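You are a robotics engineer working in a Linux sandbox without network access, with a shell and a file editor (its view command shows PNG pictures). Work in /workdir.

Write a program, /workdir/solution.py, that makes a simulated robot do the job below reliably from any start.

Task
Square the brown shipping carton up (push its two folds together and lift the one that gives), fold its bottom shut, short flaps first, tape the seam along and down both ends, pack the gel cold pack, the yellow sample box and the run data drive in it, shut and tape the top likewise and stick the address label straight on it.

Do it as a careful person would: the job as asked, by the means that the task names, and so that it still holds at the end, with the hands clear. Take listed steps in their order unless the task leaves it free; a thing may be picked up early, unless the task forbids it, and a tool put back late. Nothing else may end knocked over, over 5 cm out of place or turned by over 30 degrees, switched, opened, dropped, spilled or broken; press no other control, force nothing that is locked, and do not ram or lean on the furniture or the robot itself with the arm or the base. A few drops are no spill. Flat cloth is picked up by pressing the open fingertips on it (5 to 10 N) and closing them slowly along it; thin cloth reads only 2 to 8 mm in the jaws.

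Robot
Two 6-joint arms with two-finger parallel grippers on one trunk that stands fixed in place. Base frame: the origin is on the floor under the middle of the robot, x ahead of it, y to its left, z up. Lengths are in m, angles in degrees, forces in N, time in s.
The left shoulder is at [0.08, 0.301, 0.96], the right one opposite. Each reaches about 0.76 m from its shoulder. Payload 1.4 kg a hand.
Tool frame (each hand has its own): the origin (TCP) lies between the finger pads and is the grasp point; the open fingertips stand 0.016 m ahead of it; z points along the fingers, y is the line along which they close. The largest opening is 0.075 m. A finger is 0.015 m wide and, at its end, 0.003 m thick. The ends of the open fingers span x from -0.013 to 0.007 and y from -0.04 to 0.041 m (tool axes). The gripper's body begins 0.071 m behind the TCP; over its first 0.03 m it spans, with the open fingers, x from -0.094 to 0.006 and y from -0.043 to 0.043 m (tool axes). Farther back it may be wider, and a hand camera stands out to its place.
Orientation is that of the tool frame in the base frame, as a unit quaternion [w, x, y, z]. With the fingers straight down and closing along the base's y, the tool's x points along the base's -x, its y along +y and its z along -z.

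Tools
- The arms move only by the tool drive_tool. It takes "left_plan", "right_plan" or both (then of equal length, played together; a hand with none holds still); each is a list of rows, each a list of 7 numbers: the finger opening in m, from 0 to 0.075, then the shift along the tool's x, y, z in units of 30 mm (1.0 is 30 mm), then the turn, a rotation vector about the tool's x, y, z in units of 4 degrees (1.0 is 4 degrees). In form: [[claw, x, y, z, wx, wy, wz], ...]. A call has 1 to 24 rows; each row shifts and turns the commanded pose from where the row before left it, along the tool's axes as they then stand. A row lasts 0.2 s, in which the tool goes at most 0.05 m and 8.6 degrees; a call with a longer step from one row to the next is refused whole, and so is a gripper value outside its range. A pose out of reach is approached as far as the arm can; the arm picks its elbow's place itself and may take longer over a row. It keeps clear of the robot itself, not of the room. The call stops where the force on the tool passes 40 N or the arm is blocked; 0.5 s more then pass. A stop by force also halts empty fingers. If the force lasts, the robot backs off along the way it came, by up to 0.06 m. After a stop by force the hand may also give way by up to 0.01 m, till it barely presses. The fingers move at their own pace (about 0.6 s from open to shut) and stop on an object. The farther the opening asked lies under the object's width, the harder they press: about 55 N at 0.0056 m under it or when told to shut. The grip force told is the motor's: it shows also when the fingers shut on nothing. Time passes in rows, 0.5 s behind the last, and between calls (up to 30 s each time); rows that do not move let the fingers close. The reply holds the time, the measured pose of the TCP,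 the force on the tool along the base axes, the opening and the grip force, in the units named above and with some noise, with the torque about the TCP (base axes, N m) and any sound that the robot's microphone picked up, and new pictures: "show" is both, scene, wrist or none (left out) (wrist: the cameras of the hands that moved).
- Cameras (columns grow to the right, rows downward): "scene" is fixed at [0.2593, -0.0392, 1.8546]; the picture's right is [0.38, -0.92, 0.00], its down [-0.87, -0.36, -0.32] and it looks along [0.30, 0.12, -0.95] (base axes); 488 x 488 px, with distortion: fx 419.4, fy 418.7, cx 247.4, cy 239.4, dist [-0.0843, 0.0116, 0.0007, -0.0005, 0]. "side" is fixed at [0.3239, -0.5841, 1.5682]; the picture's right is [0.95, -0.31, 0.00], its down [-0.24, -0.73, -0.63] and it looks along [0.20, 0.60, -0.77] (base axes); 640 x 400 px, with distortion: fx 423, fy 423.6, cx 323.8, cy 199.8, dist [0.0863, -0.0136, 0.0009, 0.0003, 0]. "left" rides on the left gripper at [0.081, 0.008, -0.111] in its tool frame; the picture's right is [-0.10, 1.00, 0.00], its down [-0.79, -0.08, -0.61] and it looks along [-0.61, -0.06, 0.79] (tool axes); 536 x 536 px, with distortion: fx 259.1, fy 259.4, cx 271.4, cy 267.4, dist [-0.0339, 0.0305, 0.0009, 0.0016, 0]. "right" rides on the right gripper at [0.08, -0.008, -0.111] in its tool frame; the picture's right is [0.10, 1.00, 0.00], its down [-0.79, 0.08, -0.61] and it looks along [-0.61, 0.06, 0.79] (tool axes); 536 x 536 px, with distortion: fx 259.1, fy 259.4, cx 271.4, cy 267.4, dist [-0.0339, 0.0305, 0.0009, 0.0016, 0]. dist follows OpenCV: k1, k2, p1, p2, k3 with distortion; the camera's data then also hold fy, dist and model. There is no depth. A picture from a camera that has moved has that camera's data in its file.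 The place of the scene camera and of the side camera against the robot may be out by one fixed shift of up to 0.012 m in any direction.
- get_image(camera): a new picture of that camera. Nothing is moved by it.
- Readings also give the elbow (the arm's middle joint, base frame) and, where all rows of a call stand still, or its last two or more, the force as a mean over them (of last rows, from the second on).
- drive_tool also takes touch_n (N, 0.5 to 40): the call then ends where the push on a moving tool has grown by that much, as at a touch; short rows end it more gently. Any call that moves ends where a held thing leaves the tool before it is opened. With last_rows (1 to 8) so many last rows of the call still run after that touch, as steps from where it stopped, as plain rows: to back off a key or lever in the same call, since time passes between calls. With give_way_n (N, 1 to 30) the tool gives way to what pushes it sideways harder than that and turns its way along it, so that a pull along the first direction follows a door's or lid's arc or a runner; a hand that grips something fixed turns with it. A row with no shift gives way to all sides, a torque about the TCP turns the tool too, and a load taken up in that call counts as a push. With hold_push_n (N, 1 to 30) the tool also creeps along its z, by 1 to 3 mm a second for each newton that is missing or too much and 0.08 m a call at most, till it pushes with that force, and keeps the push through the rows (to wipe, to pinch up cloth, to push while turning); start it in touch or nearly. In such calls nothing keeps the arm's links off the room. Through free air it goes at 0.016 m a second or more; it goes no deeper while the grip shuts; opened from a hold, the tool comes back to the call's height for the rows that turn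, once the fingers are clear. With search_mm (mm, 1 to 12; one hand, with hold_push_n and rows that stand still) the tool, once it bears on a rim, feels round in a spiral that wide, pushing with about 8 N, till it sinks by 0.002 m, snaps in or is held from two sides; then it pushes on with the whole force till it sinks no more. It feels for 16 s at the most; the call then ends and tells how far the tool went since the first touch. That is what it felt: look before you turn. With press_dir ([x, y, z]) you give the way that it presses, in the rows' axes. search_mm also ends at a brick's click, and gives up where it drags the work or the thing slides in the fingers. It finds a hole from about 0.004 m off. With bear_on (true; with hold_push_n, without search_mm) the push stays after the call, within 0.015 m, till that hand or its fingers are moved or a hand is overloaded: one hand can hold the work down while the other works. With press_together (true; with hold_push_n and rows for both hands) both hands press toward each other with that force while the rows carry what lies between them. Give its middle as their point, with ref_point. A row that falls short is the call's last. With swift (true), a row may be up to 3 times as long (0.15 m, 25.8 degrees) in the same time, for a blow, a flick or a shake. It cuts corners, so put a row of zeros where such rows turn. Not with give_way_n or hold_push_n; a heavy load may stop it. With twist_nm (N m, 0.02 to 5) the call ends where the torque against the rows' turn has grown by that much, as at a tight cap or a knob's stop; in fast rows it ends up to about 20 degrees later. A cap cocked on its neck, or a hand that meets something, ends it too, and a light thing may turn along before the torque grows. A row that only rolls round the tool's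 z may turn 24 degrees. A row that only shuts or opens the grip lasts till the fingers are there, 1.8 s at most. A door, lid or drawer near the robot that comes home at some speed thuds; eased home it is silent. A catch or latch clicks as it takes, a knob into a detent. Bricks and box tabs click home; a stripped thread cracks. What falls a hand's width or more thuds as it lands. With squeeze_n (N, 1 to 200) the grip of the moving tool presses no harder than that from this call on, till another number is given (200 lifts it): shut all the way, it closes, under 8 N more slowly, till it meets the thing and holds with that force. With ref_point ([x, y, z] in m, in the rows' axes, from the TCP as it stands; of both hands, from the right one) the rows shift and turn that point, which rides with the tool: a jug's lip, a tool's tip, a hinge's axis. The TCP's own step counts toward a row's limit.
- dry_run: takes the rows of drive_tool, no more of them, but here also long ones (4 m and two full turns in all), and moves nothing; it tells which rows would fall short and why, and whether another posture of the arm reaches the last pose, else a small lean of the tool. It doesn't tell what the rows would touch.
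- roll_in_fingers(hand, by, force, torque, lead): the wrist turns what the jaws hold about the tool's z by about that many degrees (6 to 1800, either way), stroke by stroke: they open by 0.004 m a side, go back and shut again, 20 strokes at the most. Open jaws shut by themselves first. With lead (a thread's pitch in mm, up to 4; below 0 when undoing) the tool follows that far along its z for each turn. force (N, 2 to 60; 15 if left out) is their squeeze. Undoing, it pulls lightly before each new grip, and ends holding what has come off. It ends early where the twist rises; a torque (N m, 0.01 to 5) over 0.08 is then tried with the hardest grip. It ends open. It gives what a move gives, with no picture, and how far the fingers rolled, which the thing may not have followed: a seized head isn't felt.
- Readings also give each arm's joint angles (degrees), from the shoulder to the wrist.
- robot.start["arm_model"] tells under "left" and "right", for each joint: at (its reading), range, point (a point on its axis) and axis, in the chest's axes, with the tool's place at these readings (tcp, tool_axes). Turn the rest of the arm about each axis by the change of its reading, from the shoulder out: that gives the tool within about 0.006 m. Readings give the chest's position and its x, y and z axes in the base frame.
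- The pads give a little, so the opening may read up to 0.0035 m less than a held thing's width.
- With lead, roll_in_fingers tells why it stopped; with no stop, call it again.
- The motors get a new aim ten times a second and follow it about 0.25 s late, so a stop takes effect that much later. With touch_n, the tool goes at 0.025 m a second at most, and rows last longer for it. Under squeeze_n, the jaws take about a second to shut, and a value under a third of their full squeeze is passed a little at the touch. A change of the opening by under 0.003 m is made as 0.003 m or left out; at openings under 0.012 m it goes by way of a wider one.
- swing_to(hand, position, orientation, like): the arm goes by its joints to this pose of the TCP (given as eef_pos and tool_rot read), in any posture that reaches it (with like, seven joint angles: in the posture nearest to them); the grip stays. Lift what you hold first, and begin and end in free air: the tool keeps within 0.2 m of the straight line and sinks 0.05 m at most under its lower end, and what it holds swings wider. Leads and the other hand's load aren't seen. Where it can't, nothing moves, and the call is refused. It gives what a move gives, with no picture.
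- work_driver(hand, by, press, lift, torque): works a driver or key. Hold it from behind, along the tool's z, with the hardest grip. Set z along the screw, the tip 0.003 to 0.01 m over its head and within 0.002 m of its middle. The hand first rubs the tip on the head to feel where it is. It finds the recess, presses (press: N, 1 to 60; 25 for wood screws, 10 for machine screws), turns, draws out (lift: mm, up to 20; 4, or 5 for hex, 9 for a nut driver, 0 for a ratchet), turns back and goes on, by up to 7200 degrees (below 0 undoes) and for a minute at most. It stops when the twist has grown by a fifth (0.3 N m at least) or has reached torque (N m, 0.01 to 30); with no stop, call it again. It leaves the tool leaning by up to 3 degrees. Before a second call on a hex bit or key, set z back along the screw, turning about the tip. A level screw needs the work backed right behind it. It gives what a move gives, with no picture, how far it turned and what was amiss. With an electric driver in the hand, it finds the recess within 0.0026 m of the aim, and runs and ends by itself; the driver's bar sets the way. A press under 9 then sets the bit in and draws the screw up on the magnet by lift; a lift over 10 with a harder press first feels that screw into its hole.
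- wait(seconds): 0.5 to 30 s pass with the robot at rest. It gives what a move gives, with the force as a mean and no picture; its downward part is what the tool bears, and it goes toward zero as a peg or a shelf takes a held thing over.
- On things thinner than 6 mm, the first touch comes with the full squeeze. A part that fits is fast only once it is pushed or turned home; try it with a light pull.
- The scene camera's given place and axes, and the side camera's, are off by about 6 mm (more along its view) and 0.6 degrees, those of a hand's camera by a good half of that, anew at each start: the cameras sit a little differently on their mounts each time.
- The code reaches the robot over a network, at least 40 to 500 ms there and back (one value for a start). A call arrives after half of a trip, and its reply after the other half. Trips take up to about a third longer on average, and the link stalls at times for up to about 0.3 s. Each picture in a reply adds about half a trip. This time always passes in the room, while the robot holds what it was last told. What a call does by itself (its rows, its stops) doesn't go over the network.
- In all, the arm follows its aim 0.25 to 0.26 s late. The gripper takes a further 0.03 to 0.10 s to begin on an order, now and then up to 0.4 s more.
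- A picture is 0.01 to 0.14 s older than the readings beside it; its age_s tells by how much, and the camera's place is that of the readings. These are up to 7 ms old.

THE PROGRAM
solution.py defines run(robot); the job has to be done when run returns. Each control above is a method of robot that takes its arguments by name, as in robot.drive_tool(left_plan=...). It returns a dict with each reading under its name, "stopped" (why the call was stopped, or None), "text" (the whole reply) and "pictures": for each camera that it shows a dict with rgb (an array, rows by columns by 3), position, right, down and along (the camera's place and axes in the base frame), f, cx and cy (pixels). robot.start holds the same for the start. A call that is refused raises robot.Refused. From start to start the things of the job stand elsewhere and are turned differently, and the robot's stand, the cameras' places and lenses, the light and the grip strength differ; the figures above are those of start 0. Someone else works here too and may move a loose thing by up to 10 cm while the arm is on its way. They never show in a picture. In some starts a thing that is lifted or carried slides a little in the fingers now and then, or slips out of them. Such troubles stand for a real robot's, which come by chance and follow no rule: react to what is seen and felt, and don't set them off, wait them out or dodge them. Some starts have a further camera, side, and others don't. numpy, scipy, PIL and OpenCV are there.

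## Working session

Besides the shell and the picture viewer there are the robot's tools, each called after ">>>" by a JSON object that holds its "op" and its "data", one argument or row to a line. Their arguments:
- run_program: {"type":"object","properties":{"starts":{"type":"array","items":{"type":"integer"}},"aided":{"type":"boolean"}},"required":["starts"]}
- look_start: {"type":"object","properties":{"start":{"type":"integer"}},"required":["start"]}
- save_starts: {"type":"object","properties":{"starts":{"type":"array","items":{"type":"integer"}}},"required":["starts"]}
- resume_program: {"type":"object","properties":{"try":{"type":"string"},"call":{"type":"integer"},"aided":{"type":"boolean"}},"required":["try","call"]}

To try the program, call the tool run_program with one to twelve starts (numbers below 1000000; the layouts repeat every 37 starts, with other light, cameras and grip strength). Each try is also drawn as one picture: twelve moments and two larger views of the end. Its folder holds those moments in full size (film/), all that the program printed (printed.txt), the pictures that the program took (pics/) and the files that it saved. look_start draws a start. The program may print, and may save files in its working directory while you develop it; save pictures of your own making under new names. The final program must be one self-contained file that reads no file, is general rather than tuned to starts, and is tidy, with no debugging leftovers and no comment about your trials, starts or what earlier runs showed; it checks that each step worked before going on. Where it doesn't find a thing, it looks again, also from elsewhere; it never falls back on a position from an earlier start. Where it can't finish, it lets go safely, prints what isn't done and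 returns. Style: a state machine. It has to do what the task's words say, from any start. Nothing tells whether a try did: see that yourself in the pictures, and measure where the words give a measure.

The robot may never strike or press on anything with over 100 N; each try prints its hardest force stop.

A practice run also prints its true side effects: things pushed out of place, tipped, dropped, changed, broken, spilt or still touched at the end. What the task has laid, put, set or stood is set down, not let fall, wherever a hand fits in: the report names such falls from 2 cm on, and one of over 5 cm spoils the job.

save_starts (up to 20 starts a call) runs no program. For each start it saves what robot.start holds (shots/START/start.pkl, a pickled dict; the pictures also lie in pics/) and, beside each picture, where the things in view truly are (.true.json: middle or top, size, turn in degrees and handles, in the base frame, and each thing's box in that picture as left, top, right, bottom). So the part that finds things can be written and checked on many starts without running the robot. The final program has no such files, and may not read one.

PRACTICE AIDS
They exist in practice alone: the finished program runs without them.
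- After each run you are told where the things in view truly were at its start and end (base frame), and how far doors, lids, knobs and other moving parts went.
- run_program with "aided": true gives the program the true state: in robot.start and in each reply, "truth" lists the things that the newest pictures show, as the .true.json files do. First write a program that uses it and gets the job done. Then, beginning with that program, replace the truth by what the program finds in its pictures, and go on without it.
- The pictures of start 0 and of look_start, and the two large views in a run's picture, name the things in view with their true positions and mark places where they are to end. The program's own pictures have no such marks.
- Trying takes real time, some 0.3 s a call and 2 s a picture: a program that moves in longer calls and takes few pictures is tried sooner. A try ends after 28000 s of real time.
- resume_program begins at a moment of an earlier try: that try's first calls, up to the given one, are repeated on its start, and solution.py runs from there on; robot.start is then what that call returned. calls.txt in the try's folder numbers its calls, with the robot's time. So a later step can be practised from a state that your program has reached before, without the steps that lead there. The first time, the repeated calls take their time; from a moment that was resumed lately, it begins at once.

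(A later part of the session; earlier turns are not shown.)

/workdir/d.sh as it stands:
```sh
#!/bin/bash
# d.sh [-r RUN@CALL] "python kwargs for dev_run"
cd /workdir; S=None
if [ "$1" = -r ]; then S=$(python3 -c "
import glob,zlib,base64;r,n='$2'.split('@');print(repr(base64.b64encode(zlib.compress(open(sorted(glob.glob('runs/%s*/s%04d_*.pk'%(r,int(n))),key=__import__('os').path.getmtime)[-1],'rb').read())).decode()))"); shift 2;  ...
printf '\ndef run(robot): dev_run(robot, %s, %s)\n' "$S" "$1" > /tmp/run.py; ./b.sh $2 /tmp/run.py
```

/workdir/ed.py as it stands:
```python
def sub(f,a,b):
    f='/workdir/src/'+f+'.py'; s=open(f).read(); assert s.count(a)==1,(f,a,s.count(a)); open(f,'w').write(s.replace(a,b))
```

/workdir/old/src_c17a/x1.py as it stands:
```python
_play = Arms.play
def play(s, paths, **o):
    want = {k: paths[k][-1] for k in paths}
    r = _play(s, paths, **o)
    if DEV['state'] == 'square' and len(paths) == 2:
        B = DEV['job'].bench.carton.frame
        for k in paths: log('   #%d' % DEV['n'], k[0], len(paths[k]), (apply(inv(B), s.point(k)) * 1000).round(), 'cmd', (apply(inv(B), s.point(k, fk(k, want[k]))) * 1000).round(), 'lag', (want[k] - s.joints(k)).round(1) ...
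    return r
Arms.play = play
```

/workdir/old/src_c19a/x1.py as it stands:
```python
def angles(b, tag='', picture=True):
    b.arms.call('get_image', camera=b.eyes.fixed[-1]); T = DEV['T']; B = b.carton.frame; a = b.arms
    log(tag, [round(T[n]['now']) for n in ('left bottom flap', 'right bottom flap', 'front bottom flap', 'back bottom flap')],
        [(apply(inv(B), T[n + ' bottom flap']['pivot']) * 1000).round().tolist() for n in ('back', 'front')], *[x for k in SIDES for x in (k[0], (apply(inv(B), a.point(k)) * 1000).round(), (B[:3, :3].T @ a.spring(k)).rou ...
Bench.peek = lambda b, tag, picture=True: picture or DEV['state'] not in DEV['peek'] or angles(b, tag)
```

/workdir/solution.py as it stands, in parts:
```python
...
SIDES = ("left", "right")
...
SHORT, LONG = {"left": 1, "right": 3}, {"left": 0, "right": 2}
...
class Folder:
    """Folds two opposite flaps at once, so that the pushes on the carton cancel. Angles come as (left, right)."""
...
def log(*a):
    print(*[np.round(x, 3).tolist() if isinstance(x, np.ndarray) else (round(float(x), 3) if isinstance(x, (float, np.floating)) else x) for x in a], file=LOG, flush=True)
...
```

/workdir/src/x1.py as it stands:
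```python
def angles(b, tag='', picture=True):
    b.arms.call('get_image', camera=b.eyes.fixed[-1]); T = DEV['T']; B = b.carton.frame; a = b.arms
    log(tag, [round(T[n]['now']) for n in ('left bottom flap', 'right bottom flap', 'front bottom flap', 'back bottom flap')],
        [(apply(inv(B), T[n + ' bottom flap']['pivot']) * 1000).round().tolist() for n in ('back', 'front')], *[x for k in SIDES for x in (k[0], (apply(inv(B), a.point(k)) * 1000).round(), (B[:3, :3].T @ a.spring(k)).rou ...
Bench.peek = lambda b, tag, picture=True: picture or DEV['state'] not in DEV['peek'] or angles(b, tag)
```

```bash
cd /workdir; cut -c1-220 runs/111_start274/log.txt
```

```text
STATE long_flaps #372 sim 622 real 0 cpu 1
station [0.44, -0.06, 57.0] 0.874
rating fold the flaps 1.0
glance carton p152 0.868 0.878
[10.0, 56.0] [92, 90, 50, 4] [[82.0, -8.0, 96.0], [-83.0, 6.0, 44.0]] l [77.0, -7.0, 123.0] [-3.0, 0.0, -1.0] r [-84.0, 3.0, 27.0] [4.0, -0.0, -1.0]
[7.0, 58.0] [92, 90, 50, 10] [[90.0, -8.0, 92.0], [-77.0, 5.0, 46.0]] l [80.0, -10.0, 123.0] [-6.0, 0.0, -3.0] r [-76.0, 2.0, 26.0] [11.0, -3.0, -9.0]
[7.0, 58.0] [92, 90, 50, 15] [[94.0, -11.0, 93.0], [-72.0, 5.0, 46.0]] l [80.0, -11.0, 123.0] [-9.0, 1.0, -4.0] r [-71.0, 2.0, 26.0] [17.0, -2.0, -9.0]
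[10.0, 58.0] [92, 90, 50, 20] [[96.0, -11.0, 93.0], [-71.0, 4.0, 46.0]] l [78.0, -10.0, 120.0] [-11.0, 0.0, -5.0] r [-68.0, 4.0, 20.0] [15.0, -1.0, -6.0]
[17.0, 59.0] [92, 90, 50, 36] [[96.0, -11.0, 92.0], [-71.0, 4.0, 46.0]] l [72.0, -10.0, 115.0] [-12.0, 1.0, -6.0] r [-67.0, 4.0, 21.0] [15.0, -1.0, -7.0]
[31.0, 61.0] [92, 90, 50, 60] [[100.0, -7.0, 86.0], [-68.0, 4.0, 47.0]] l [60.0, -9.0, 108.0] [-10.0, 2.0, -5.0] r [-68.0, 5.0, 16.0] [14.0, -1.0, -5.0]
[59.0, 68.0] [92, 90, 51, 46] [[124.0, -6.0, 52.0], [-49.0, 5.0, 52.0]] l [23.0, 8.0, 104.0] [-3.0, -0.0, -6.0] r [-52.0, 9.0, 34.0] [3.0, -0.0, -0.0]
[56.0, 82.0] [92, 90, 57, 45] [[118.0, -8.0, 52.0], [-56.0, -1.0, 52.0]] l [22.0, 3.0, 97.0] [-1.0, -2.0, -10.0] r [-61.0, 4.0, 7.0] [3.0, -1.0, -3.0]
[57.0, 81.0] [92, 90, 56, 45] [[118.0, -8.0, 52.0], [-55.0, -0.0, 52.0]] l [24.0, 3.0, 96.0] [-1.0, -1.0, -10.0] r [-59.0, 3.0, 13.0] [3.0, -1.0, -2.0]
[58.0, 81.0] [92, 90, 56, 45] [[118.0, -8.0, 52.0], [-55.0, -0.0, 52.0]] l [22.0, 4.0, 96.0] [-1.0, -1.0, -10.0] r [-59.0, 2.0, 13.0] [4.0, -1.0, -3.0]
[58.0, 81.0] [92, 90, 56, 45] [[118.0, -8.0, 52.0], [-55.0, -0.0, 52.0]] l [22.0, 3.0, 96.0] [-1.0, -1.0, -11.0] r [-59.0, 2.0, 14.0] [3.0, -0.0, -2.0]
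[58.0, 81.0] [92, 90, 57, 45] [[118.0, -8.0, 52.0], [-55.0, -0.0, 52.0]] l [21.0, 4.0, 96.0] [-1.0, -1.0, -11.0] r [-60.0, 2.0, 14.0] [3.0, -1.0, -2.0]
[58.0, 82.0] [92, 90, 57, 45] [[118.0, -8.0, 52.0], [-56.0, -1.0, 52.0]] l [21.0, 4.0, 96.0] [-1.0, -1.0, -12.0] r [-60.0, 1.0, 14.0] [4.0, -1.0, -3.0]
[58.0, 81.0] [92, 90, 57, 45] [[118.0, -8.0, 52.0], [-56.0, -1.0, 52.0]] l [21.0, 4.0, 96.0] [-1.0, -1.0, -12.0] r [-60.0, 2.0, 15.0] [2.0, -0.0, -2.0]
[58.0, 82.0] [92, 90, 57, 45] [[118.0, -8.0, 52.0], [-56.0, -1.0, 52.0]] l [21.0, 4.0, 96.0] [-1.0, -1.0, -13.0] r [-62.0, 2.0, 7.0] [1.0, -0.0, -1.0]
[59.0, 82.0] [92, 90, 57, 45] [[118.0, -8.0, 52.0], [-56.0, -1.0, 52.0]] l [21.0, 4.0, 95.0] [-2.0, -1.0, -13.0] r [-61.0, 2.0, 7.0] [1.0, -0.0, -1.0]
[58.0, 82.0] [92, 90, 57, 45] [[118.0, -8.0, 52.0], [-56.0, -1.0, 52.0]] l [21.0, 4.0, 95.0] [-2.0, -2.0, -14.0] r [-60.0, 2.0, 8.0] [1.0, -0.0, -0.0]
[58.0, 82.0] [92, 90, 57, 45] [[118.0, -8.0, 52.0], [-56.0, -1.0, 52.0]] l [21.0, 4.0, 95.0] [-2.0, -1.0, -14.0] r [-59.0, 2.0, 9.0] [2.0, -0.0, -1.0]
reached [58.108, 0.0]
SEE p174 Inverted [0.457, -0.032, 56.775] [26.0, 89.0, 51.0, 92.0] 0.79 sk -1 | in [0.452, -0.03, 0.921, 57.0] tilt 90 wall 88 b [92, 90, 51, 26] t [0, None, 1, 2]
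STATE long_flaps #422 sim 671 real 97 cpu 3
station [0.46, -0.03, 57.0] 0.98
rating fold the flaps 1.0
glance carton p178 0.784 0.786
[30.0, 58.0] [92, 90, 51, 39] [[97.0, -3.0, 52.0], [-76.0, 4.0, 52.0]] l [55.0, -5.0, 112.0] [-2.0, 0.0, -1.0] r [-81.0, -5.0, 21.0] [1.0, 1.0, 1.0]
[35.0, 60.0] [92, 90, 51, 44] [[97.0, -3.0, 52.0], [-76.0, 4.0, 52.0]] l [51.0, -6.0, 109.0] [-2.0, -0.0, -2.0] r [-81.0, -6.0, 22.0] [1.0, 1.0, 1.0]
[41.0, 63.0] [92, 90, 51, 48] [[96.0, -3.0, 52.0], [-77.0, 4.0, 52.0]] l [46.0, -5.0, 105.0] [-2.0, 1.0, -2.0] r [-83.0, -5.0, 25.0] [2.0, -0.0, -1.0]
[46.0, 67.0] [92, 90, 51, 53] [[96.0, -3.0, 52.0], [-77.0, 4.0, 52.0]] l [42.0, -6.0, 100.0] [-2.0, -0.0, -3.0] r [-83.0, -4.0, 26.0] [3.0, -0.0, -1.0]
[52.0, 70.0] [92, 90, 51, 58] [[96.0, -3.0, 52.0], [-77.0, 4.0, 52.0]] l [38.0, -5.0, 95.0] [-2.0, 0.0, -4.0] r [-83.0, -3.0, 26.0] [3.0, -0.0, -1.0]
[62.0, 75.0] [92, 90, 51, 66] [[96.0, -3.0, 52.0], [-78.0, 4.0, 52.0]] l [34.0, -5.0, 85.0] [-1.0, -0.0, -5.0] r [-84.0, -3.0, 26.0] [2.0, -0.0, -1.0]
[73.0, 82.0] [92, 90, 51, 76] [[96.0, -3.0, 52.0], [-78.0, 4.0, 52.0]] l [30.0, -6.0, 74.0] [0.0, 1.0, -5.0] r [-84.0, -3.0, 25.0] [1.0, -0.0, -1.0]
[82.0, 88.0] [92, 90, 51, 84] [[97.0, -3.0, 52.0], [-77.0, 4.0, 52.0]] l [32.0, -6.0, 64.0] [1.0, 0.0, -5.0] r [-82.0, -4.0, 20.0] [-1.0, 1.0, 1.0]
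[86.0, 90.0] [92, 90, 51, 88] [[98.0, -4.0, 52.0], [-76.0, 4.0, 52.0]] l [31.0, -6.0, 60.0] [2.0, 1.0, -4.0] r [-81.0, -3.0, 17.0] [-1.0, 1.0, 2.0]
[86.0, 90.0] [92, 90, 51, 88] [[99.0, -3.0, 52.0], [-75.0, 4.0, 52.0]] l [33.0, -6.0, 60.0] [1.0, 1.0, -3.0] r [-80.0, -4.0, 17.0] [-1.0, 1.0, 1.0]
[84.0, 90.0] [92, 90, 51, 86] [[100.0, -3.0, 52.0], [-73.0, 4.0, 52.0]] l [34.0, -6.0, 62.0] [1.0, 1.0, -3.0] r [-79.0, -4.0, 20.0] [-0.0, 1.0, 1.0]
[83.0, 90.0] [92, 90, 51, 85] [[100.0, -3.0, 52.0], [-73.0, 4.0, 52.0]] l [34.0, -6.0, 63.0] [1.0, 0.0, -3.0] r [-78.0, -4.0, 20.0] [-0.0, 1.0, 1.0]
[82.0, 90.0] [92, 90, 51, 85] [[100.0, -3.0, 52.0], [-73.0, 4.0, 52.0]] l [34.0, -6.0, 63.0] [1.0, 0.0, -3.0] r [-78.0, -4.0, 20.0] [-0.0, 1.0, 1.0]
[84.0, 90.0] [92, 90, 51, 86] [[100.0, -3.0, 52.0], [-73.0, 4.0, 52.0]] l [33.0, -6.0, 62.0] [1.0, 0.0, -3.0] r [-78.0, -4.0, 20.0] [-0.0, 1.0, 1.0]
reached [84.125, 0.0]
SEE p196 Inverted [0.467, -0.023, 56.542] [50.0, 80.0, 51.0, 93.0] 0.81 sk -1 | in [0.452, -0.03, 0.921, 57.0] tilt 90 wall 88 b [92, 90, 51, 50] t [0, None, 1, 1]
STATE long_flaps #464 sim 713 real 176 cpu 6
END long_flaps #464 real 176
```

```bash
cd /workdir; PYTHONPATH=. python3 - <<'E'
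from ed import sub
sub('shaper','''np.interp(angle, (0, 25, 70), (0.072, 0.076, 0.055))''','''np.interp(angle, (20, 45), (0.073, 0.055))''')
sub('shaper','''(20, 60), (0.024, 0.004))''','''(15, 35), (0.02, 0.004))''')
E
./d.sh -r 104_start274@372 "again=12, most=5, stop=('take_gun',), peek=('long_flaps',)" src/x1.py
```

```text
(no output)
```

>>> {"op": "resume_program", "data": {
  "try": "104_start274",
  "call": 372,
  "aided": true
}}

```text
start 274: the program ran to its end; ended at 670 s after 45 calls; force stops 0; side effects: none; picture: runs/112_start274/film.png
truly, at the start (base frame, m): brown shipping carton middle [0.516, 0.061, 0.742], turned -77.0 degrees; gel cold pack middle [0.528, 0.516, 0.757], turned -168.0 degrees; brown shipping carton inside top [0.473, 0.051, 0.828], turned -77.0 degrees; yellow sample box middle [0.537, 0.425, 0.765], turned -171.0 degrees; run data drive middle [0.546, 0.333, 0.754], turned -175.0 degrees; address label middle [0.501, -0.457, 0.821], turned -87.0 degrees; brown shipping carton front bottom flap middle [0.425, 0.04, 0.742], turned to 0.0 degrees (shut 90.0, open 0.0); brown shipping carton left bottom flap middle [0.421, 0.075, 0.749], turned to 0.0 degrees (shut 90.0, open 0.0); brown shipping carton back bottom flap middle [0.463, -0.125, 0.752], turned to 0.0 degrees (shut 90.0, open 0.0); brown shipping carton right bottom flap middle [0.475, -0.159, 0.745], turned to -0.0 degrees (shut 90.0, open 0.0); brown shipping carton left wall middle [0.508, 0.096, 0.749], turned to 2.0 degrees (shut 90.0, open 0.0); brown shipping carton back wall middle [0.554, -0.104, 0.752], turned to 178.0 degrees (shut 90.0, open 0.0); outgoing goods board middle [0.537, 0.425, 0.742], turned -174.0 degrees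; brown shipping carton left top flap middle [0.596, 0.116, 0.749], turned to 0.0 degrees (shut 90.0, open 0.0); brown shipping carton front top flap middle [0.608, 0.083, 0.742], turned to 0.0 degrees (shut 90.0, open 0.0); blue tape gun middle [0.535, -0.301, 0.774], turned 13.0 degrees
truly, at the end (base frame, m): brown shipping carton middle [0.372, -0.149, 0.876], turned -35.0 degrees; gel cold pack middle [0.528, 0.516, 0.757], turned -168.0 degrees; yellow sample box middle [0.537, 0.425, 0.765], turned -171.0 degrees; run data drive middle [0.546, 0.333, 0.754], turned -175.0 degrees; address label middle [0.501, -0.457, 0.821], turned -87.0 degrees; brown shipping carton front bottom flap middle [0.391, -0.122, 0.955], turned to 50.2 degrees (shut 90.0, open 0.0); brown shipping carton left bottom flap middle [0.36, -0.036, 0.922], turned to 92.0 degrees (shut 90.0, open 0.0); brown shipping carton left wall middle [0.325, -0.01, 0.876], turned to 87.7 degrees (shut 90.0, open 0.0); brown shipping carton back bottom flap middle [0.458, -0.039, 0.954], turned to 52.1 degrees (shut 90.0, open 0.0); brown shipping carton right bottom flap middle [0.49, -0.125, 0.923], turned to 90.0 degrees (shut 90.0, open 0.0); brown shipping carton back wall middle [0.478, -0.011, 0.876], turned to 92.3 degrees (shut 90.0, open 0.0); brown shipping carton left top flap middle [0.325, -0.01, 0.786], turned to -0.1 degrees (shut 90.0, open 0.0); brown shipping carton front top flap middle [0.375, -0.146, 0.783], turned to 5.9 degrees (shut 90.0, open 0.0); brown shipping carton right wall middle [0.524, -0.151, 0.876], turned to 87.7 degrees (shut 90.0, open 0.0); brown shipping carton back top flap middle [0.477, -0.012, 0.783], turned to 0.4 degrees (shut 90.0, open 0.0);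 brown shipping carton right top flap middle [0.524, -0.151, 0.786], turned to 0.2 degrees (shut 90.0, open 0.0)
truly, parts that move: brown shipping carton front bottom flap turns from 90 (shut) to 0 (open) degrees: 0 at the start, 0 to 50.3 on the way, 50.2 at the end; brown shipping carton left bottom flap turns from 90 (shut) to 0 (open) degrees: 0 at the start, 0 to 92 on the way, 92 at the end; brown shipping carton back bottom flap turns from 90 (shut) to 0 (open) degrees: 0 at the start, 0 to 90.3 on the way, 52.1 at the end; brown shipping carton right bottom flap turns from 90 (shut) to 0 (open) degrees: -0 at the start, -0 to 90.1 on the way, 90 at the end; brown shipping carton left wall turns from 90 (shut) to 0 (open) degrees: 2 at the start, 2 to 87.8 on the way, 87.7 at the end; brown shipping carton back wall turns from 90 (shut) to 0 (open) degrees: 178 at the start, 92.2 to 178 on the way, 92.3 at the end; brown shipping carton left top flap turns from 90 (shut) to 0 (open) degrees: 0 at the start, -0.1 to 0 on the way, -0.1 at the end; brown shipping carton front top flap turns from 90 (shut) to 0 (open) degrees: 0 at the start, -0.2 to 17.4 on the way, 5.9 at the end
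```

```bash
cd /workdir; cut -c1-220 runs/112_start274/log.txt
```

```text
STATE long_flaps #372 sim 622 real 0 cpu 1
station [0.44, -0.06, 57.0] 0.874
rating fold the flaps 1.0
glance carton p152 0.88 0.878
[12.0, 56.0] [92, 90, 50, 4] [[81.0, -18.0, 91.0], [-85.0, 3.0, 46.0]] l [78.0, -10.0, 117.0] [-3.0, -0.0, -1.0] r [-85.0, 5.0, 25.0] [2.0, -0.0, 0.0]
[10.0, 59.0] [92, 90, 50, 7] [[86.0, -18.0, 89.0], [-81.0, 2.0, 47.0]] l [82.0, -13.0, 112.0] [-6.0, -1.0, -2.0] r [-81.0, 5.0, 24.0] [8.0, -2.0, -6.0]
[11.0, 59.0] [92, 90, 50, 11] [[88.0, -18.0, 85.0], [-80.0, 2.0, 47.0]] l [82.0, -14.0, 110.0] [-9.0, -0.0, -4.0] r [-77.0, 6.0, 22.0] [12.0, -2.0, -6.0]
[14.0, 58.0] [92, 90, 50, 14] [[90.0, -18.0, 81.0], [-80.0, 2.0, 47.0]] l [80.0, -13.0, 107.0] [-11.0, 1.0, -5.0] r [-77.0, 7.0, 17.0] [14.0, -1.0, -6.0]
[17.0, 60.0] [92, 90, 50, 15] [[88.0, -18.0, 78.0], [-81.0, 2.0, 47.0]] l [79.0, -13.0, 102.0] [-13.0, 0.0, -7.0] r [-78.0, 9.0, 14.0] [14.0, -1.0, -5.0]
[21.0, 61.0] [92, 90, 50, 15] [[85.0, -18.0, 78.0], [-84.0, 3.0, 46.0]] l [76.0, -12.0, 101.0] [-13.0, 1.0, -7.0] r [-82.0, 9.0, 13.0] [13.0, -1.0, -4.0]
[26.0, 63.0] [92, 90, 50, 17] [[80.0, -17.0, 76.0], [-89.0, 3.0, 44.0]] l [71.0, -11.0, 99.0] [-13.0, 1.0, -8.0] r [-87.0, 10.0, 12.0] [13.0, -1.0, -4.0]
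[30.0, 66.0] [92, 90, 50, 19] [[75.0, -20.0, 76.0], [-93.0, 6.0, 44.0]] l [66.0, -14.0, 99.0] [-12.0, 1.0, -10.0] r [-91.0, 12.0, 12.0] [11.0, -0.0, -2.0]
[35.0, 67.0] [92, 90, 50, 21] [[74.0, -18.0, 70.0], [-96.0, 6.0, 45.0]] l [64.0, -11.0, 94.0] [-11.0, 1.0, -10.0] r [-94.0, 13.0, 12.0] [8.0, -0.0, 0.0]
[42.0, 70.0] [92, 90, 50, 23] [[69.0, -14.0, 66.0], [-102.0, 6.0, 47.0]] l [59.0, -9.0, 89.0] [-11.0, 0.0, -11.0] r [-102.0, 12.0, 10.0] [7.0, -0.0, -0.0]
[46.0, 73.0] [92, 90, 50, 28] [[69.0, -15.0, 64.0], [-102.0, 6.0, 47.0]] l [57.0, -9.0, 87.0] [-11.0, -1.0, -13.0] r [-102.0, 12.0, 10.0] [6.0, -0.0, 0.0]
[56.0, 75.0] [92, 90, 50, 30] [[70.0, -9.0, 52.0], [-103.0, 4.0, 48.0]] l [59.0, -3.0, 75.0] [-11.0, -1.0, -11.0] r [-105.0, 11.0, 10.0] [8.0, -1.0, -2.0]
[70.0, 81.0] [92, 90, 50, 59] [[70.0, -9.0, 52.0], [-103.0, 4.0, 48.0]] l [50.0, -4.0, 66.0] [-9.0, -1.0, -12.0] r [-105.0, 10.0, 10.0] [10.0, -1.0, -2.0]
[87.0, 87.0] [92, 90, 50, 90] [[74.0, -9.0, 52.0], [-98.0, 3.0, 50.0]] l [51.0, -5.0, 53.0] [-7.0, -2.0, -15.0] r [-101.0, 10.0, 12.0] [9.0, -0.0, -1.0]
[91.0, 90.0] [92, 90, 50, 90] [[74.0, -9.0, 52.0], [-98.0, 3.0, 50.0]] l [52.0, -3.0, 51.0] [-7.0, -3.0, -19.0] r [-101.0, 10.0, 12.0] [8.0, -0.0, -0.0]
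reached [91.29, 0.0]
SEE p171 Inverted [0.428, -0.079, 54.532] [52.0, 88.0, 49.0, 92.0] 0.77 sk -1 | in [0.42, -0.077, 0.925, 53.0] tilt 90 wall 88 b [92, 90, 50, 52] t [0, 0, 6, 0]
STATE long_flaps #417 sim 668 real 91 cpu 3
station [0.44, -0.08, 54.0] 0.829
STATE take_gun #417 sim 668 real 92 cpu 5
END take_gun #417 real 92
```

```bash
cd /workdir; PYTHONPATH=. python3 - <<'E'
from ed import sub
sub('shaper','''np.interp(angle, (20, 45), (0.073, 0.055))''','''np.interp(angle, (25, 50), (0.074, 0.055))''')
sub('shaper','''(15, 35), (0.02, 0.004))''','''(20, 45), (0.024, 0.004))''')
E
cp src/x1.py src/x2.py; cat >> src/x2.py <<'E'
_fold = Folder.fold
def fold(f, walls, ends):
    key = 'forced%d' % bool(f.bench.carton.LEGS)
    if walls is LONG and key not in DEV:
        DEV[key] = 1; side = SIDES[int(f.arms.reply['time']) % 2]; true = Folder.props
        Folder.props = staticmethod(lambda box, w, s: w is LONG and s == side)
        log('FORCED prop', side)
        try: return _fold(f, walls, ends)
        finally: Folder.props = staticmethod(true)
    return _fold(f, walls, ends)
Folder.fold = fold
E
./d.sh "again=12, most=6, stop=('take_gun',), peek=('long_flaps',)" src/x2.py; tail -2 solution.py | cut -c1-200
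```

```text
def run(robot): dev_run(robot, None, again=12, most=6, stop=('take_gun',), peek=('long_flaps',))
```

>>> {"op": "run_program", "data": {
  "starts": [266,275,276,277,278,279],
  "aided": true
}}

```text
start 266: the program ran to its end; ended at 458 s after 320 calls; force stops 0; side effects: none; picture: runs/113_start266/film.png
truly, at the start (base frame, m): brown shipping carton middle [0.466, 0.107, 0.742], turned -107.0 degrees; gel cold pack middle [0.536, 0.487, 0.757], turned 127.0 degrees; brown shipping carton inside top [0.424, 0.12, 0.828], turned -107.0 degrees; yellow sample box middle [0.456, 0.441, 0.765], turned 123.0 degrees; run data drive middle [0.376, 0.395, 0.754], turned 119.0 degrees; address label middle [0.391, -0.421, 0.821], turned -88.0 degrees; label feeder middle [0.417, -0.42, 0.782], turned -88.0 degrees; packing tool board middle [0.443, -0.344, 0.742], turned -88.0 degrees; blue tape gun middle [0.429, -0.265, 0.774], turned 12.0 degrees; brown shipping carton right wall middle [0.407, -0.09, 0.745], turned to 2.0 degrees (shut 90.0, open 0.0); brown shipping carton right bottom flap middle [0.321, -0.063, 0.745], turned to -0.0 degrees (shut 90.0, open 0.0); outgoing goods board middle [0.456, 0.441, 0.742], turned 120.0 degrees; brown shipping carton back wall middle [0.417, -0.056, 0.752], turned to 178.0 degrees (shut 90.0, open 0.0); brown shipping carton back bottom flap middle [0.327, -0.029, 0.752], turned to 0.0 degrees (shut 90.0, open 0.0); brown shipping carton back top flap middle [0.507, -0.083, 0.752], turned to 0.0 degrees (shut 90.0, open 0.0)
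truly, at the end (base frame, m): brown shipping carton middle [0.335, -0.113, 0.876], turned -35.0 degrees; gel cold pack middle [0.536, 0.487, 0.757], turned 127.0 degrees; yellow sample box middle [0.456, 0.441, 0.765], turned 123.0 degrees; run data drive middle [0.376, 0.395, 0.754], turned 119.0 degrees; address label middle [0.391, -0.421, 0.821], turned -88.0 degrees; brown shipping carton front bottom flap middle [0.354, -0.087, 0.955], turned to 48.9 degrees (shut 90.0, open 0.0); brown shipping carton right bottom flap middle [0.453, -0.088, 0.921], turned to 93.1 degrees (shut 90.0, open 0.0); brown shipping carton left bottom flap middle [0.322, 0.0, 0.924], turned to 88.8 degrees (shut 90.0, open 0.0); brown shipping carton left wall middle [0.287, 0.026, 0.876], turned to 87.7 degrees (shut 90.0, open 0.0); brown shipping carton front top flap middle [0.335, -0.113, 0.783], turned to 0.2 degrees (shut 90.0, open 0.0); brown shipping carton back bottom flap middle [0.421, -0.001, 0.956], turned to 48.2 degrees (shut 90.0, open 0.0); brown shipping carton right wall middle [0.487, -0.113, 0.876], turned to 87.7 degrees (shut 90.0, open 0.0); blue tape gun middle [0.429, -0.265, 0.774], turned 12.0 degrees; label feeder middle [0.417, -0.42, 0.782], turned -88.0 degrees; brown shipping carton back wall middle [0.439, 0.026, 0.876], turned to 92.3 degrees (shut 90.0, open 0.0); brown shipping carton right top flap middle [0.487, -0.113, 0.787], turned to 0.8 degrees (shut 90.0, open 0.0)
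truly, parts that move: brown shipping carton right wall turns from 90 (shut) to 0 (open) degrees: 2 at the start, 2 to 135 on the way, 87.7 at the end; brown shipping carton right bottom flap turns from 90 (shut) to 0 (open) degrees: -0 at the start, -0 to 161.6 on the way, 93.1 at the end; brown shipping carton back wall turns from 90 (shut) to 0 (open) degrees: 178 at the start, 45 to 178 on the way, 92.3 at the end; brown shipping carton back bottom flap turns from 90 (shut) to 0 (open) degrees: 0 at the start, -23.6 to 87.6 on the way, 48.2 at the end; brown shipping carton back top flap turns from 90 (shut) to 0 (open) degrees: 0 at the start, -3.2 to 2.2 on the way, 0.8 at the end; brown shipping carton front bottom flap turns from 90 (shut) to 0 (open) degrees: 0 at the start, -5.1 to 90.3 on the way, 48.9 at the end; brown shipping carton left bottom flap turns from 90 (shut) to 0 (open) degrees: 0 at the start, 0 to 148 on the way, 88.8 at the end; brown shipping carton left wall turns from 90 (shut) to 0 (open) degrees: 2 at the start, 2 to 135 on the way, 87.7 at the end

start 275: the program ran to its end; ended at 448 s after 314 calls; force stops 0; side effects: none; picture: runs/113_start275/film.png
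truly, at the start (base frame, m): brown shipping carton middle [0.534, 0.075, 0.742], turned -93.0 degrees; gel cold pack middle [0.571, 0.456, 0.757], turned 151.0 degrees; brown shipping carton inside top [0.49, 0.078, 0.828], turned -93.0 degrees; yellow sample box middle [0.518, 0.381, 0.765], turned 147.0 degrees; run data drive middle [0.464, 0.307, 0.754], turned 144.0 degrees; address label middle [0.439, -0.512, 0.821], turned -98.0 degrees; brown shipping carton left bottom flap middle [0.447, 0.115, 0.749], turned to 0.0 degrees (shut 90.0, open 0.0); brown shipping carton back bottom flap middle [0.431, -0.089, 0.752], turned to 0.0 degrees (shut 90.0, open 0.0); brown shipping carton front bottom flap middle [0.441, 0.08, 0.742], turned to 0.0 degrees (shut 90.0, open 0.0); brown shipping carton right bottom flap middle [0.433, -0.124, 0.745], turned to -0.0 degrees (shut 90.0, open 0.0); brown shipping carton left wall middle [0.536, 0.11, 0.749], turned to 2.0 degrees (shut 90.0, open 0.0); brown shipping carton back wall middle [0.525, -0.094, 0.752], turned to 178.0 degrees (shut 90.0, open 0.0); outgoing goods board middle [0.518, 0.381, 0.742], turned 144.0 degrees; brown shipping carton left top flap middle [0.626, 0.105, 0.749], turned to 0.0 degrees (shut 90.0, open 0.0); brown shipping carton front top flap middle [0.628, 0.07, 0.742], turned to 0.0 degrees (shut 90.0, open 0.0); brown shipping carton back top flap middle [0.619, -0.1, 0.752], turned to 0.0 degrees (shut 90.0, open 0.0)
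truly, at the end (base frame, m): brown shipping carton middle [0.363, -0.188, 0.876], turned -48.0 degrees; gel cold pack middle [0.571, 0.456, 0.757], turned 151.0 degrees; brown shipping carton inside top [0.427, -0.129, 0.921], turned -48.0 degrees; yellow sample box middle [0.518, 0.381, 0.765], turned 147.0 degrees; run data drive middle [0.464, 0.307, 0.754], turned 144.0 degrees; address label middle [0.439, -0.512, 0.821], turned -98.0 degrees; brown shipping carton front bottom flap middle [0.387, -0.166, 0.955], turned to 49.3 degrees (shut 90.0, open 0.0); brown shipping carton left bottom flap middle [0.375, -0.075, 0.923], turned to 90.8 degrees (shut 90.0, open 0.0); brown shipping carton left wall middle [0.347, -0.042, 0.876], turned to 87.7 degrees (shut 90.0, open 0.0); brown shipping carton right bottom flap middle [0.484, -0.19, 0.912], turned to 104.7 degrees (shut 90.0, open 0.0); brown shipping carton back bottom flap middle [0.471, -0.098, 0.954], turned to 51.0 degrees (shut 90.0, open 0.0); brown shipping carton front top flap middle [0.363, -0.187, 0.783], turned to 0.9 degrees (shut 90.0, open 0.0); brown shipping carton right wall middle [0.511, -0.222, 0.876], turned to 87.7 degrees (shut 90.0, open 0.0); brown shipping carton back wall middle [0.496, -0.076, 0.876], turned to 92.3 degrees (shut 90.0, open 0.0); brown shipping carton left top flap middle [0.347, -0.042, 0.787], turned to -0.0 degrees (shut 90.0, open 0.0); brown shipping carton right top flap middle [0.511, -0.222, 0.787], turned to 0.2 degrees (shut 90.0, open 0.0)
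truly, parts that move: brown shipping carton left bottom flap turns from 90 (shut) to 0 (open) degrees: 0 at the start, 0 to 155.2 on the way, 90.8 at the end; brown shipping carton back bottom flap turns from 90 (shut) to 0 (open) degrees: 0 at the start, -8.1 to 90.3 on the way, 51 at the end; brown shipping carton front bottom flap turns from 90 (shut) to 0 (open) degrees: 0 at the start, -3 to 88.4 on the way, 49.3 at the end; brown shipping carton right bottom flap turns from 90 (shut) to 0 (open) degrees: -0 at the start, -0 to 172 on the way, 104.7 at the end; brown shipping carton left wall turns from 90 (shut) to 0 (open) degrees: 2 at the start, 2 to 135 on the way, 87.7 at the end; brown shipping carton back wall turns from 90 (shut) to 0 (open) degrees: 178 at the start, 45 to 178 on the way, 92.3 at the end; brown shipping carton left top flap turns from 90 (shut) to 0 (open) degrees: 0 at the start, 0 to 0 on the way, -0 at the end; brown shipping carton front top flap turns from 90 (shut) to 0 (open) degrees: 0 at the start, -0.7 to 9.5 on the way, 0.9 at the end

start 276: the program ran to its end; ended at 539 s after 325 calls; force stops 0; side effects: none; picture: runs/113_start276/film.png
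truly, at the start (base frame, m): brown shipping carton middle [0.463, 0.097, 0.742], turned -97.0 degrees; gel cold pack middle [0.388, 0.363, 0.757], turned -80.0 degrees; brown shipping carton inside top [0.419, 0.102, 0.828], turned -97.0 degrees; yellow sample box middle [0.48, 0.368, 0.765], turned -84.0 degrees; run data drive middle [0.571, 0.373, 0.754], turned -87.0 degrees; address label middle [0.382, -0.42, 0.821], turned -89.0 degrees; brown shipping carton back bottom flap middle [0.349, -0.06, 0.752], turned to 0.0 degrees (shut 90.0, open 0.0); brown shipping carton front bottom flap middle [0.37, 0.108, 0.742], turned to 0.0 degrees (shut 90.0, open 0.0); brown shipping carton back wall middle [0.442, -0.072, 0.752], turned to 178.0 degrees (shut 90.0, open 0.0); brown shipping carton left bottom flap middle [0.378, 0.143, 0.749], turned to 0.0 degrees (shut 90.0, open 0.0); brown shipping carton left wall middle [0.467, 0.132, 0.749], turned to 2.0 degrees (shut 90.0, open 0.0); brown shipping carton back top flap middle [0.535, -0.083, 0.752], turned to 0.0 degrees (shut 90.0, open 0.0); blue tape gun middle [0.424, -0.265, 0.774], turned 11.0 degrees; brown shipping carton front top flap middle [0.556, 0.085, 0.742], turned to 0.0 degrees (shut 90.0, open 0.0); brown shipping carton left top flap middle [0.557, 0.12, 0.749], turned to 0.0 degrees (shut 90.0, open 0.0); outgoing goods board middle [0.48, 0.368, 0.742], turned -87.0 degrees
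truly, at the end (base frame, m): brown shipping carton middle [0.349, -0.128, 0.876], turned -25.0 degrees; gel cold pack middle [0.388, 0.365, 0.757], turned -80.0 degrees; brown shipping carton inside top [0.386, -0.05, 0.921], turned -25.0 degrees; yellow sample box middle [0.479, 0.37, 0.765], turned -84.0 degrees; run data drive middle [0.571, 0.374, 0.754], turned -88.0 degrees; address label middle [0.382, -0.42, 0.821], turned -89.0 degrees; brown shipping carton front bottom flap middle [0.363, -0.098, 0.954], turned to 50.6 degrees (shut 90.0, open 0.0); brown shipping carton left bottom flap middle [0.317, -0.019, 0.924], turned to 89.4 degrees (shut 90.0, open 0.0); brown shipping carton back bottom flap middle [0.414, -0.004, 0.954], turned to 51.6 degrees (shut 90.0, open 0.0); brown shipping carton right bottom flap middle [0.461, -0.083, 0.922], turned to 91.3 degrees (shut 90.0, open 0.0); brown shipping carton left wall middle [0.279, 0.001, 0.876], turned to 87.7 degrees (shut 90.0, open 0.0); brown shipping carton front top flap middle [0.35, -0.125, 0.783], turned to 4.5 degrees (shut 90.0, open 0.0); brown shipping carton right wall middle [0.499, -0.103, 0.876], turned to 87.7 degrees (shut 90.0, open 0.0); brown shipping carton back wall middle [0.429, 0.026, 0.876], turned to 92.3 degrees (shut 90.0, open 0.0); brown shipping carton left top flap middle [0.279, 0.001, 0.786], turned to 0.0 degrees (shut 90.0, open 0.0); blue tape gun middle [0.424, -0.266, 0.774], turned 11.0 degrees
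truly, parts that move: brown shipping carton back bottom flap turns from 90 (shut) to 0 (open) degrees: 0 at the start, -8.2 to 90.3 on the way, 51.6 at the end; brown shipping carton front bottom flap turns from 90 (shut) to 0 (open) degrees: 0 at the start, 0 to 90.3 on the way, 50.6 at the end; brown shipping carton back wall turns from 90 (shut) to 0 (open) degrees: 178 at the start, 45 to 178 on the way, 92.3 at the end; brown shipping carton left bottom flap turns from 90 (shut) to 0 (open) degrees: 0 at the start, 0 to 154.3 on the way, 89.4 at the end; brown shipping carton left wall turns from 90 (shut) to 0 (open) degrees: 2 at the start, 2 to 135 on the way, 87.7 at the end; brown shipping carton back top flap turns from 90 (shut) to 0 (open) degrees: 0 at the start, -0.3 to 5 on the way, 2.1 at the end; brown shipping carton front top flap turns from 90 (shut) to 0 (open) degrees: 0 at the start, 0 to 17 on the way, 4.5 at the end; brown shipping carton left top flap turns from 90 (shut) to 0 (open) degrees: 0 at the start, 0 to 0 on the way, 0 at the end

start 277: the program ran to its end; ended at 557 s after 342 calls; force stops 0; side effects: none; picture: runs/113_start277/film.png
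truly, at the start (base frame, m): brown shipping carton middle [0.455, 0.168, 0.742], turned -84.0 degrees; gel cold pack middle [0.545, 0.419, 0.757], turned 86.0 degrees; brown shipping carton inside top [0.411, 0.164, 0.828], turned -84.0 degrees; yellow sample box middle [0.455, 0.436, 0.765], turned 83.0 degrees; run data drive middle [0.364, 0.452, 0.754], turned 79.0 degrees; address label middle [0.398, -0.381, 0.821], turned -88.0 degrees; brown shipping carton back bottom flap middle [0.379, -0.01, 0.752], turned to 0.0 degrees (shut 90.0, open 0.0); brown shipping carton right bottom flap middle [0.386, -0.045, 0.745], turned to -0.0 degrees (shut 90.0, open 0.0); brown shipping carton front bottom flap middle [0.362, 0.159, 0.742], turned to 0.0 degrees (shut 90.0, open 0.0); brown shipping carton left bottom flap middle [0.362, 0.194, 0.749], turned to 0.0 degrees (shut 90.0, open 0.0); brown shipping carton back wall middle [0.472, -0.001, 0.752], turned to 178.0 degrees (shut 90.0, open 0.0); brown shipping carton right wall middle [0.476, -0.036, 0.745], turned to 2.0 degrees (shut 90.0, open 0.0); brown shipping carton left wall middle [0.452, 0.203, 0.749], turned to 2.0 degrees (shut 90.0, open 0.0); outgoing goods board middle [0.455, 0.436, 0.742], turned 80.0 degrees; brown shipping carton back top flap middle [0.565, 0.009, 0.752], turned to 0.0 degrees (shut 90.0, open 0.0); blue tape gun middle [0.437, -0.225, 0.774], turned 12.0 degrees
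truly, at the end (base frame, m): brown shipping carton middle [0.366, -0.08, 0.876], turned -31.0 degrees; gel cold pack middle [0.545, 0.419, 0.757], turned 86.0 degrees; brown shipping carton inside top [0.41, -0.005, 0.921], turned -31.0 degrees; yellow sample box middle [0.455, 0.436, 0.765], turned 83.0 degrees; run data drive middle [0.364, 0.452, 0.754], turned 79.0 degrees; address label middle [0.398, -0.381, 0.821], turned -88.0 degrees; brown shipping carton front bottom flap middle [0.383, -0.051, 0.955], turned to 50.5 degrees (shut 90.0, open 0.0); brown shipping carton left bottom flap middle [0.344, 0.032, 0.921], turned to 92.5 degrees (shut 90.0, open 0.0); brown shipping carton left wall middle [0.308, 0.055, 0.876], turned to 87.7 degrees (shut 90.0, open 0.0); brown shipping carton back bottom flap middle [0.443, 0.037, 0.955], turned to 50.4 degrees (shut 90.0, open 0.0); brown shipping carton right bottom flap middle [0.482, -0.046, 0.922], turned to 91.0 degrees (shut 90.0, open 0.0); brown shipping carton back wall middle [0.46, 0.066, 0.876], turned to 92.3 degrees (shut 90.0, open 0.0); brown shipping carton left top flap middle [0.308, 0.055, 0.787], turned to 0.0 degrees (shut 90.0, open 0.0); brown shipping carton front top flap middle [0.366, -0.08, 0.783], turned to 0.3 degrees (shut 90.0, open 0.0); brown shipping carton right wall middle [0.518, -0.069, 0.876], turned to 87.7 degrees (shut 90.0, open 0.0); blue tape gun middle [0.437, -0.225, 0.774], turned 12.0 degrees
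truly, parts that move: brown shipping carton back bottom flap turns from 90 (shut) to 0 (open) degrees: 0 at the start, -8.3 to 90.3 on the way, 50.4 at the end; brown shipping carton right bottom flap turns from 90 (shut) to 0 (open) degrees: -0 at the start, -0 to 153.6 on the way, 91 at the end; brown shipping carton front bottom flap turns from 90 (shut) to 0 (open) degrees: 0 at the start, 0 to 90.3 on the way, 50.5 at the end; brown shipping carton left bottom flap turns from 90 (shut) to 0 (open) degrees: 0 at the start, 0 to 161.5 on the way, 92.5 at the end; brown shipping carton back wall turns from 90 (shut) to 0 (open) degrees: 178 at the start, 45 to 178 on the way, 92.3 at the end; brown shipping carton right wall turns from 90 (shut) to 0 (open) degrees: 2 at the start, 2 to 135 on the way, 87.7 at the end; brown shipping carton left wall turns from 90 (shut) to 0 (open) degrees: 2 at the start, 2 to 135 on the way, 87.7 at the end; brown shipping carton back top flap turns from 90 (shut) to 0 (open) degrees: 0 at the start, -0.7 to 7.6 on the way, 1.9 at the end

start 278: the program ran to its end; ended at 532 s after 340 calls; force stops 0; side effects: none; picture: runs/113_start278/film.png
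truly, at the start (base frame, m): brown shipping carton middle [0.488, 0.107, 0.742], turned -83.0 degrees; gel cold pack middle [0.473, 0.35, 0.757], turned 6.0 degrees; brown shipping carton inside top [0.443, 0.102, 0.828], turned -83.0 degrees; yellow sample box middle [0.474, 0.442, 0.765], turned 3.0 degrees; run data drive middle [0.475, 0.534, 0.754], turned -1.0 degrees; address label middle [0.378, -0.414, 0.821], turned -87.0 degrees; brown shipping carton back bottom flap middle [0.415, -0.073, 0.752], turned to 0.0 degrees (shut 90.0, open 0.0); brown shipping carton front bottom flap middle [0.395, 0.096, 0.742], turned to 0.0 degrees (shut 90.0, open 0.0); outgoing goods board middle [0.474, 0.442, 0.742], turned 0.0 degrees; brown shipping carton left bottom flap middle [0.394, 0.131, 0.749], turned to 0.0 degrees (shut 90.0, open 0.0); brown shipping carton right bottom flap middle [0.423, -0.107, 0.745], turned to -0.0 degrees (shut 90.0, open 0.0); brown shipping carton left wall middle [0.484, 0.142, 0.749], turned to 2.0 degrees (shut 90.0, open 0.0); brown shipping carton back wall middle [0.508, -0.062, 0.752], turned to 178.0 degrees (shut 90.0, open 0.0); brown shipping carton left top flap middle [0.573, 0.153, 0.749], turned to 0.0 degrees (shut 90.0, open 0.0); blue tape gun middle [0.414, -0.258, 0.774], turned 13.0 degrees; brown shipping carton front top flap middle [0.581, 0.118, 0.742], turned to 0.0 degrees (shut 90.0, open 0.0)
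truly, at the end (base frame, m): brown shipping carton middle [0.332, -0.09, 0.876], turned -35.0 degrees; gel cold pack middle [0.473, 0.35, 0.757], turned 6.0 degrees; brown shipping carton inside top [0.382, -0.019, 0.921], turned -35.0 degrees; yellow sample box middle [0.474, 0.442, 0.765], turned 3.0 degrees; run data drive middle [0.475, 0.534, 0.754], turned -1.0 degrees; address label middle [0.378, -0.414, 0.821], turned -87.0 degrees; brown shipping carton front bottom flap middle [0.351, -0.062, 0.954], turned to 51.0 degrees (shut 90.0, open 0.0); brown shipping carton left bottom flap middle [0.319, 0.023, 0.922], turned to 92.0 degrees (shut 90.0, open 0.0); brown shipping carton right bottom flap middle [0.45, -0.064, 0.922], turned to 91.7 degrees (shut 90.0, open 0.0); brown shipping carton left wall middle [0.284, 0.049, 0.876], turned to 87.8 degrees (shut 90.0, open 0.0); brown shipping carton back bottom flap middle [0.417, 0.022, 0.955], turned to 49.7 degrees (shut 90.0, open 0.0); brown shipping carton front top flap middle [0.333, -0.089, 0.783], turned to 2.1 degrees (shut 90.0, open 0.0); brown shipping carton right wall middle [0.484, -0.09, 0.876], turned to 87.8 degrees (shut 90.0, open 0.0); brown shipping carton left top flap middle [0.284, 0.049, 0.787], turned to -0.1 degrees (shut 90.0, open 0.0); brown shipping carton back wall middle [0.436, 0.049, 0.876], turned to 92.2 degrees (shut 90.0, open 0.0); blue tape gun middle [0.414, -0.258, 0.774], turned 13.0 degrees
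truly, parts that move: brown shipping carton back bottom flap turns from 90 (shut) to 0 (open) degrees: 0 at the start, -8.1 to 86.3 on the way, 49.7 at the end; brown shipping carton front bottom flap turns from 90 (shut) to 0 (open) degrees: 0 at the start, 0 to 88.5 on the way, 51 at the end; brown shipping carton left bottom flap turns from 90 (shut) to 0 (open) degrees: 0 at the start, 0 to 157.8 on the way, 92 at the end; brown shipping carton right bottom flap turns from 90 (shut) to 0 (open) degrees: -0 at the start, -0 to 152.8 on the way, 91.7 at the end; brown shipping carton left wall turns from 90 (shut) to 0 (open) degrees: 2 at the start, 2 to 126.1 on the way, 87.8 at the end; brown shipping carton back wall turns from 90 (shut) to 0 (open) degrees: 178 at the start, 45 to 178 on the way, 92.2 at the end; brown shipping carton left top flap turns from 90 (shut) to 0 (open) degrees: 0 at the start, -0.1 to 0 on the way, -0.1 at the end; brown shipping carton front top flap turns from 90 (shut) to 0 (open) degrees: 0 at the start, -0.1 to 9.7 on the way, 2.1 at the end

start 279: the program ran to its end; ended at 466 s after 322 calls; force stops 0; side effects: none; picture: runs/113_start279/film.png
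truly, at the start (base frame, m): brown shipping carton middle [0.511, 0.126, 0.742], turned -91.0 degrees; gel cold pack middle [0.623, 0.53, 0.757], turned 127.0 degrees; brown shipping carton inside top [0.466, 0.127, 0.828], turned -91.0 degrees; yellow sample box middle [0.544, 0.483, 0.765], turned 124.0 degrees; run data drive middle [0.465, 0.436, 0.754], turned 120.0 degrees; address label middle [0.475, -0.414, 0.821], turned -91.0 degrees; brown shipping carton back bottom flap middle [0.414, -0.042, 0.752], turned to 0.0 degrees (shut 90.0, open 0.0); brown shipping carton front bottom flap middle [0.417, 0.128, 0.742], turned to 0.0 degrees (shut 90.0, open 0.0); brown shipping carton left bottom flap middle [0.422, 0.163, 0.749], turned to 0.0 degrees (shut 90.0, open 0.0); brown shipping carton back wall middle [0.508, -0.044, 0.752], turned to 178.0 degrees (shut 90.0, open 0.0); brown shipping carton left wall middle [0.512, 0.161, 0.749], turned to 2.0 degrees (shut 90.0, open 0.0); brown shipping carton back top flap middle [0.601, -0.046, 0.752], turned to 0.0 degrees (shut 90.0, open 0.0); outgoing goods board middle [0.544, 0.483, 0.742], turned 121.0 degrees; blue tape gun middle [0.522, -0.261, 0.774], turned 9.0 degrees; brown shipping carton front top flap middle [0.605, 0.124, 0.742], turned to 0.0 degrees (shut 90.0, open 0.0); brown shipping carton left top flap middle [0.602, 0.159, 0.749], turned to 0.0 degrees (shut 90.0, open 0.0)
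truly, at the end (base frame, m): brown shipping carton middle [0.393, -0.092, 0.876], turned -32.0 degrees; gel cold pack middle [0.623, 0.53, 0.757], turned 127.0 degrees; brown shipping carton inside top [0.438, -0.018, 0.921], turned -32.0 degrees; yellow sample box middle [0.544, 0.483, 0.765], turned 124.0 degrees; run data drive middle [0.465, 0.436, 0.754], turned 120.0 degrees; address label middle [0.475, -0.414, 0.821], turned -91.0 degrees; brown shipping carton left bottom flap middle [0.373, 0.02, 0.922], turned to 91.7 degrees (shut 90.0, open 0.0); brown shipping carton left wall middle [0.338, 0.044, 0.876], turned to 87.7 degrees (shut 90.0, open 0.0); brown shipping carton front bottom flap middle [0.41, -0.064, 0.955], turned to 50.2 degrees (shut 90.0, open 0.0); brown shipping carton back bottom flap middle [0.472, 0.024, 0.955], turned to 49.7 degrees (shut 90.0, open 0.0); brown shipping carton back wall middle [0.49, 0.052, 0.876], turned to 92.3 degrees (shut 90.0, open 0.0); brown shipping carton left top flap middle [0.338, 0.044, 0.787], turned to 0.0 degrees (shut 90.0, open 0.0); brown shipping carton right bottom flap middle [0.509, -0.06, 0.923], turned to 90.4 degrees (shut 90.0, open 0.0); brown shipping carton front top flap middle [0.393, -0.091, 0.783], turned to 0.8 degrees (shut 90.0, open 0.0); brown shipping carton back top flap middle [0.489, 0.051, 0.783], turned to 1.9 degrees (shut 90.0, open 0.0); brown shipping carton right wall middle [0.545, -0.084, 0.876], turned to 87.7 degrees (shut 90.0, open 0.0)
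truly, parts that move: brown shipping carton back bottom flap turns from 90 (shut) to 0 (open) degrees: 0 at the start, -8.4 to 89.5 on the way, 49.7 at the end; brown shipping carton front bottom flap turns from 90 (shut) to 0 (open) degrees: 0 at the start, -0.1 to 90.3 on the way, 50.2 at the end; brown shipping carton left bottom flap turns from 90 (shut) to 0 (open) degrees: 0 at the start, 0 to 154.5 on the way, 91.7 at the end; brown shipping carton back wall turns from 90 (shut) to 0 (open) degrees: 178 at the start, 45 to 178 on the way, 92.3 at the end; brown shipping carton left wall turns from 90 (shut) to 0 (open) degrees: 2 at the start, 2 to 135 on the way, 87.7 at the end; brown shipping carton back top flap turns from 90 (shut) to 0 (open) degrees: 0 at the start, 0 to 2.9 on the way, 1.9 at the end; brown shipping carton front top flap turns from 90 (shut) to 0 (open) degrees: 0 at the start, -0.4 to 13.1 on the way, 0.8 at the end; brown shipping carton left top flap turns from 90 (shut) to 0 (open) degrees: 0 at the start, 0 to 0 on the way, 0 at the end
```

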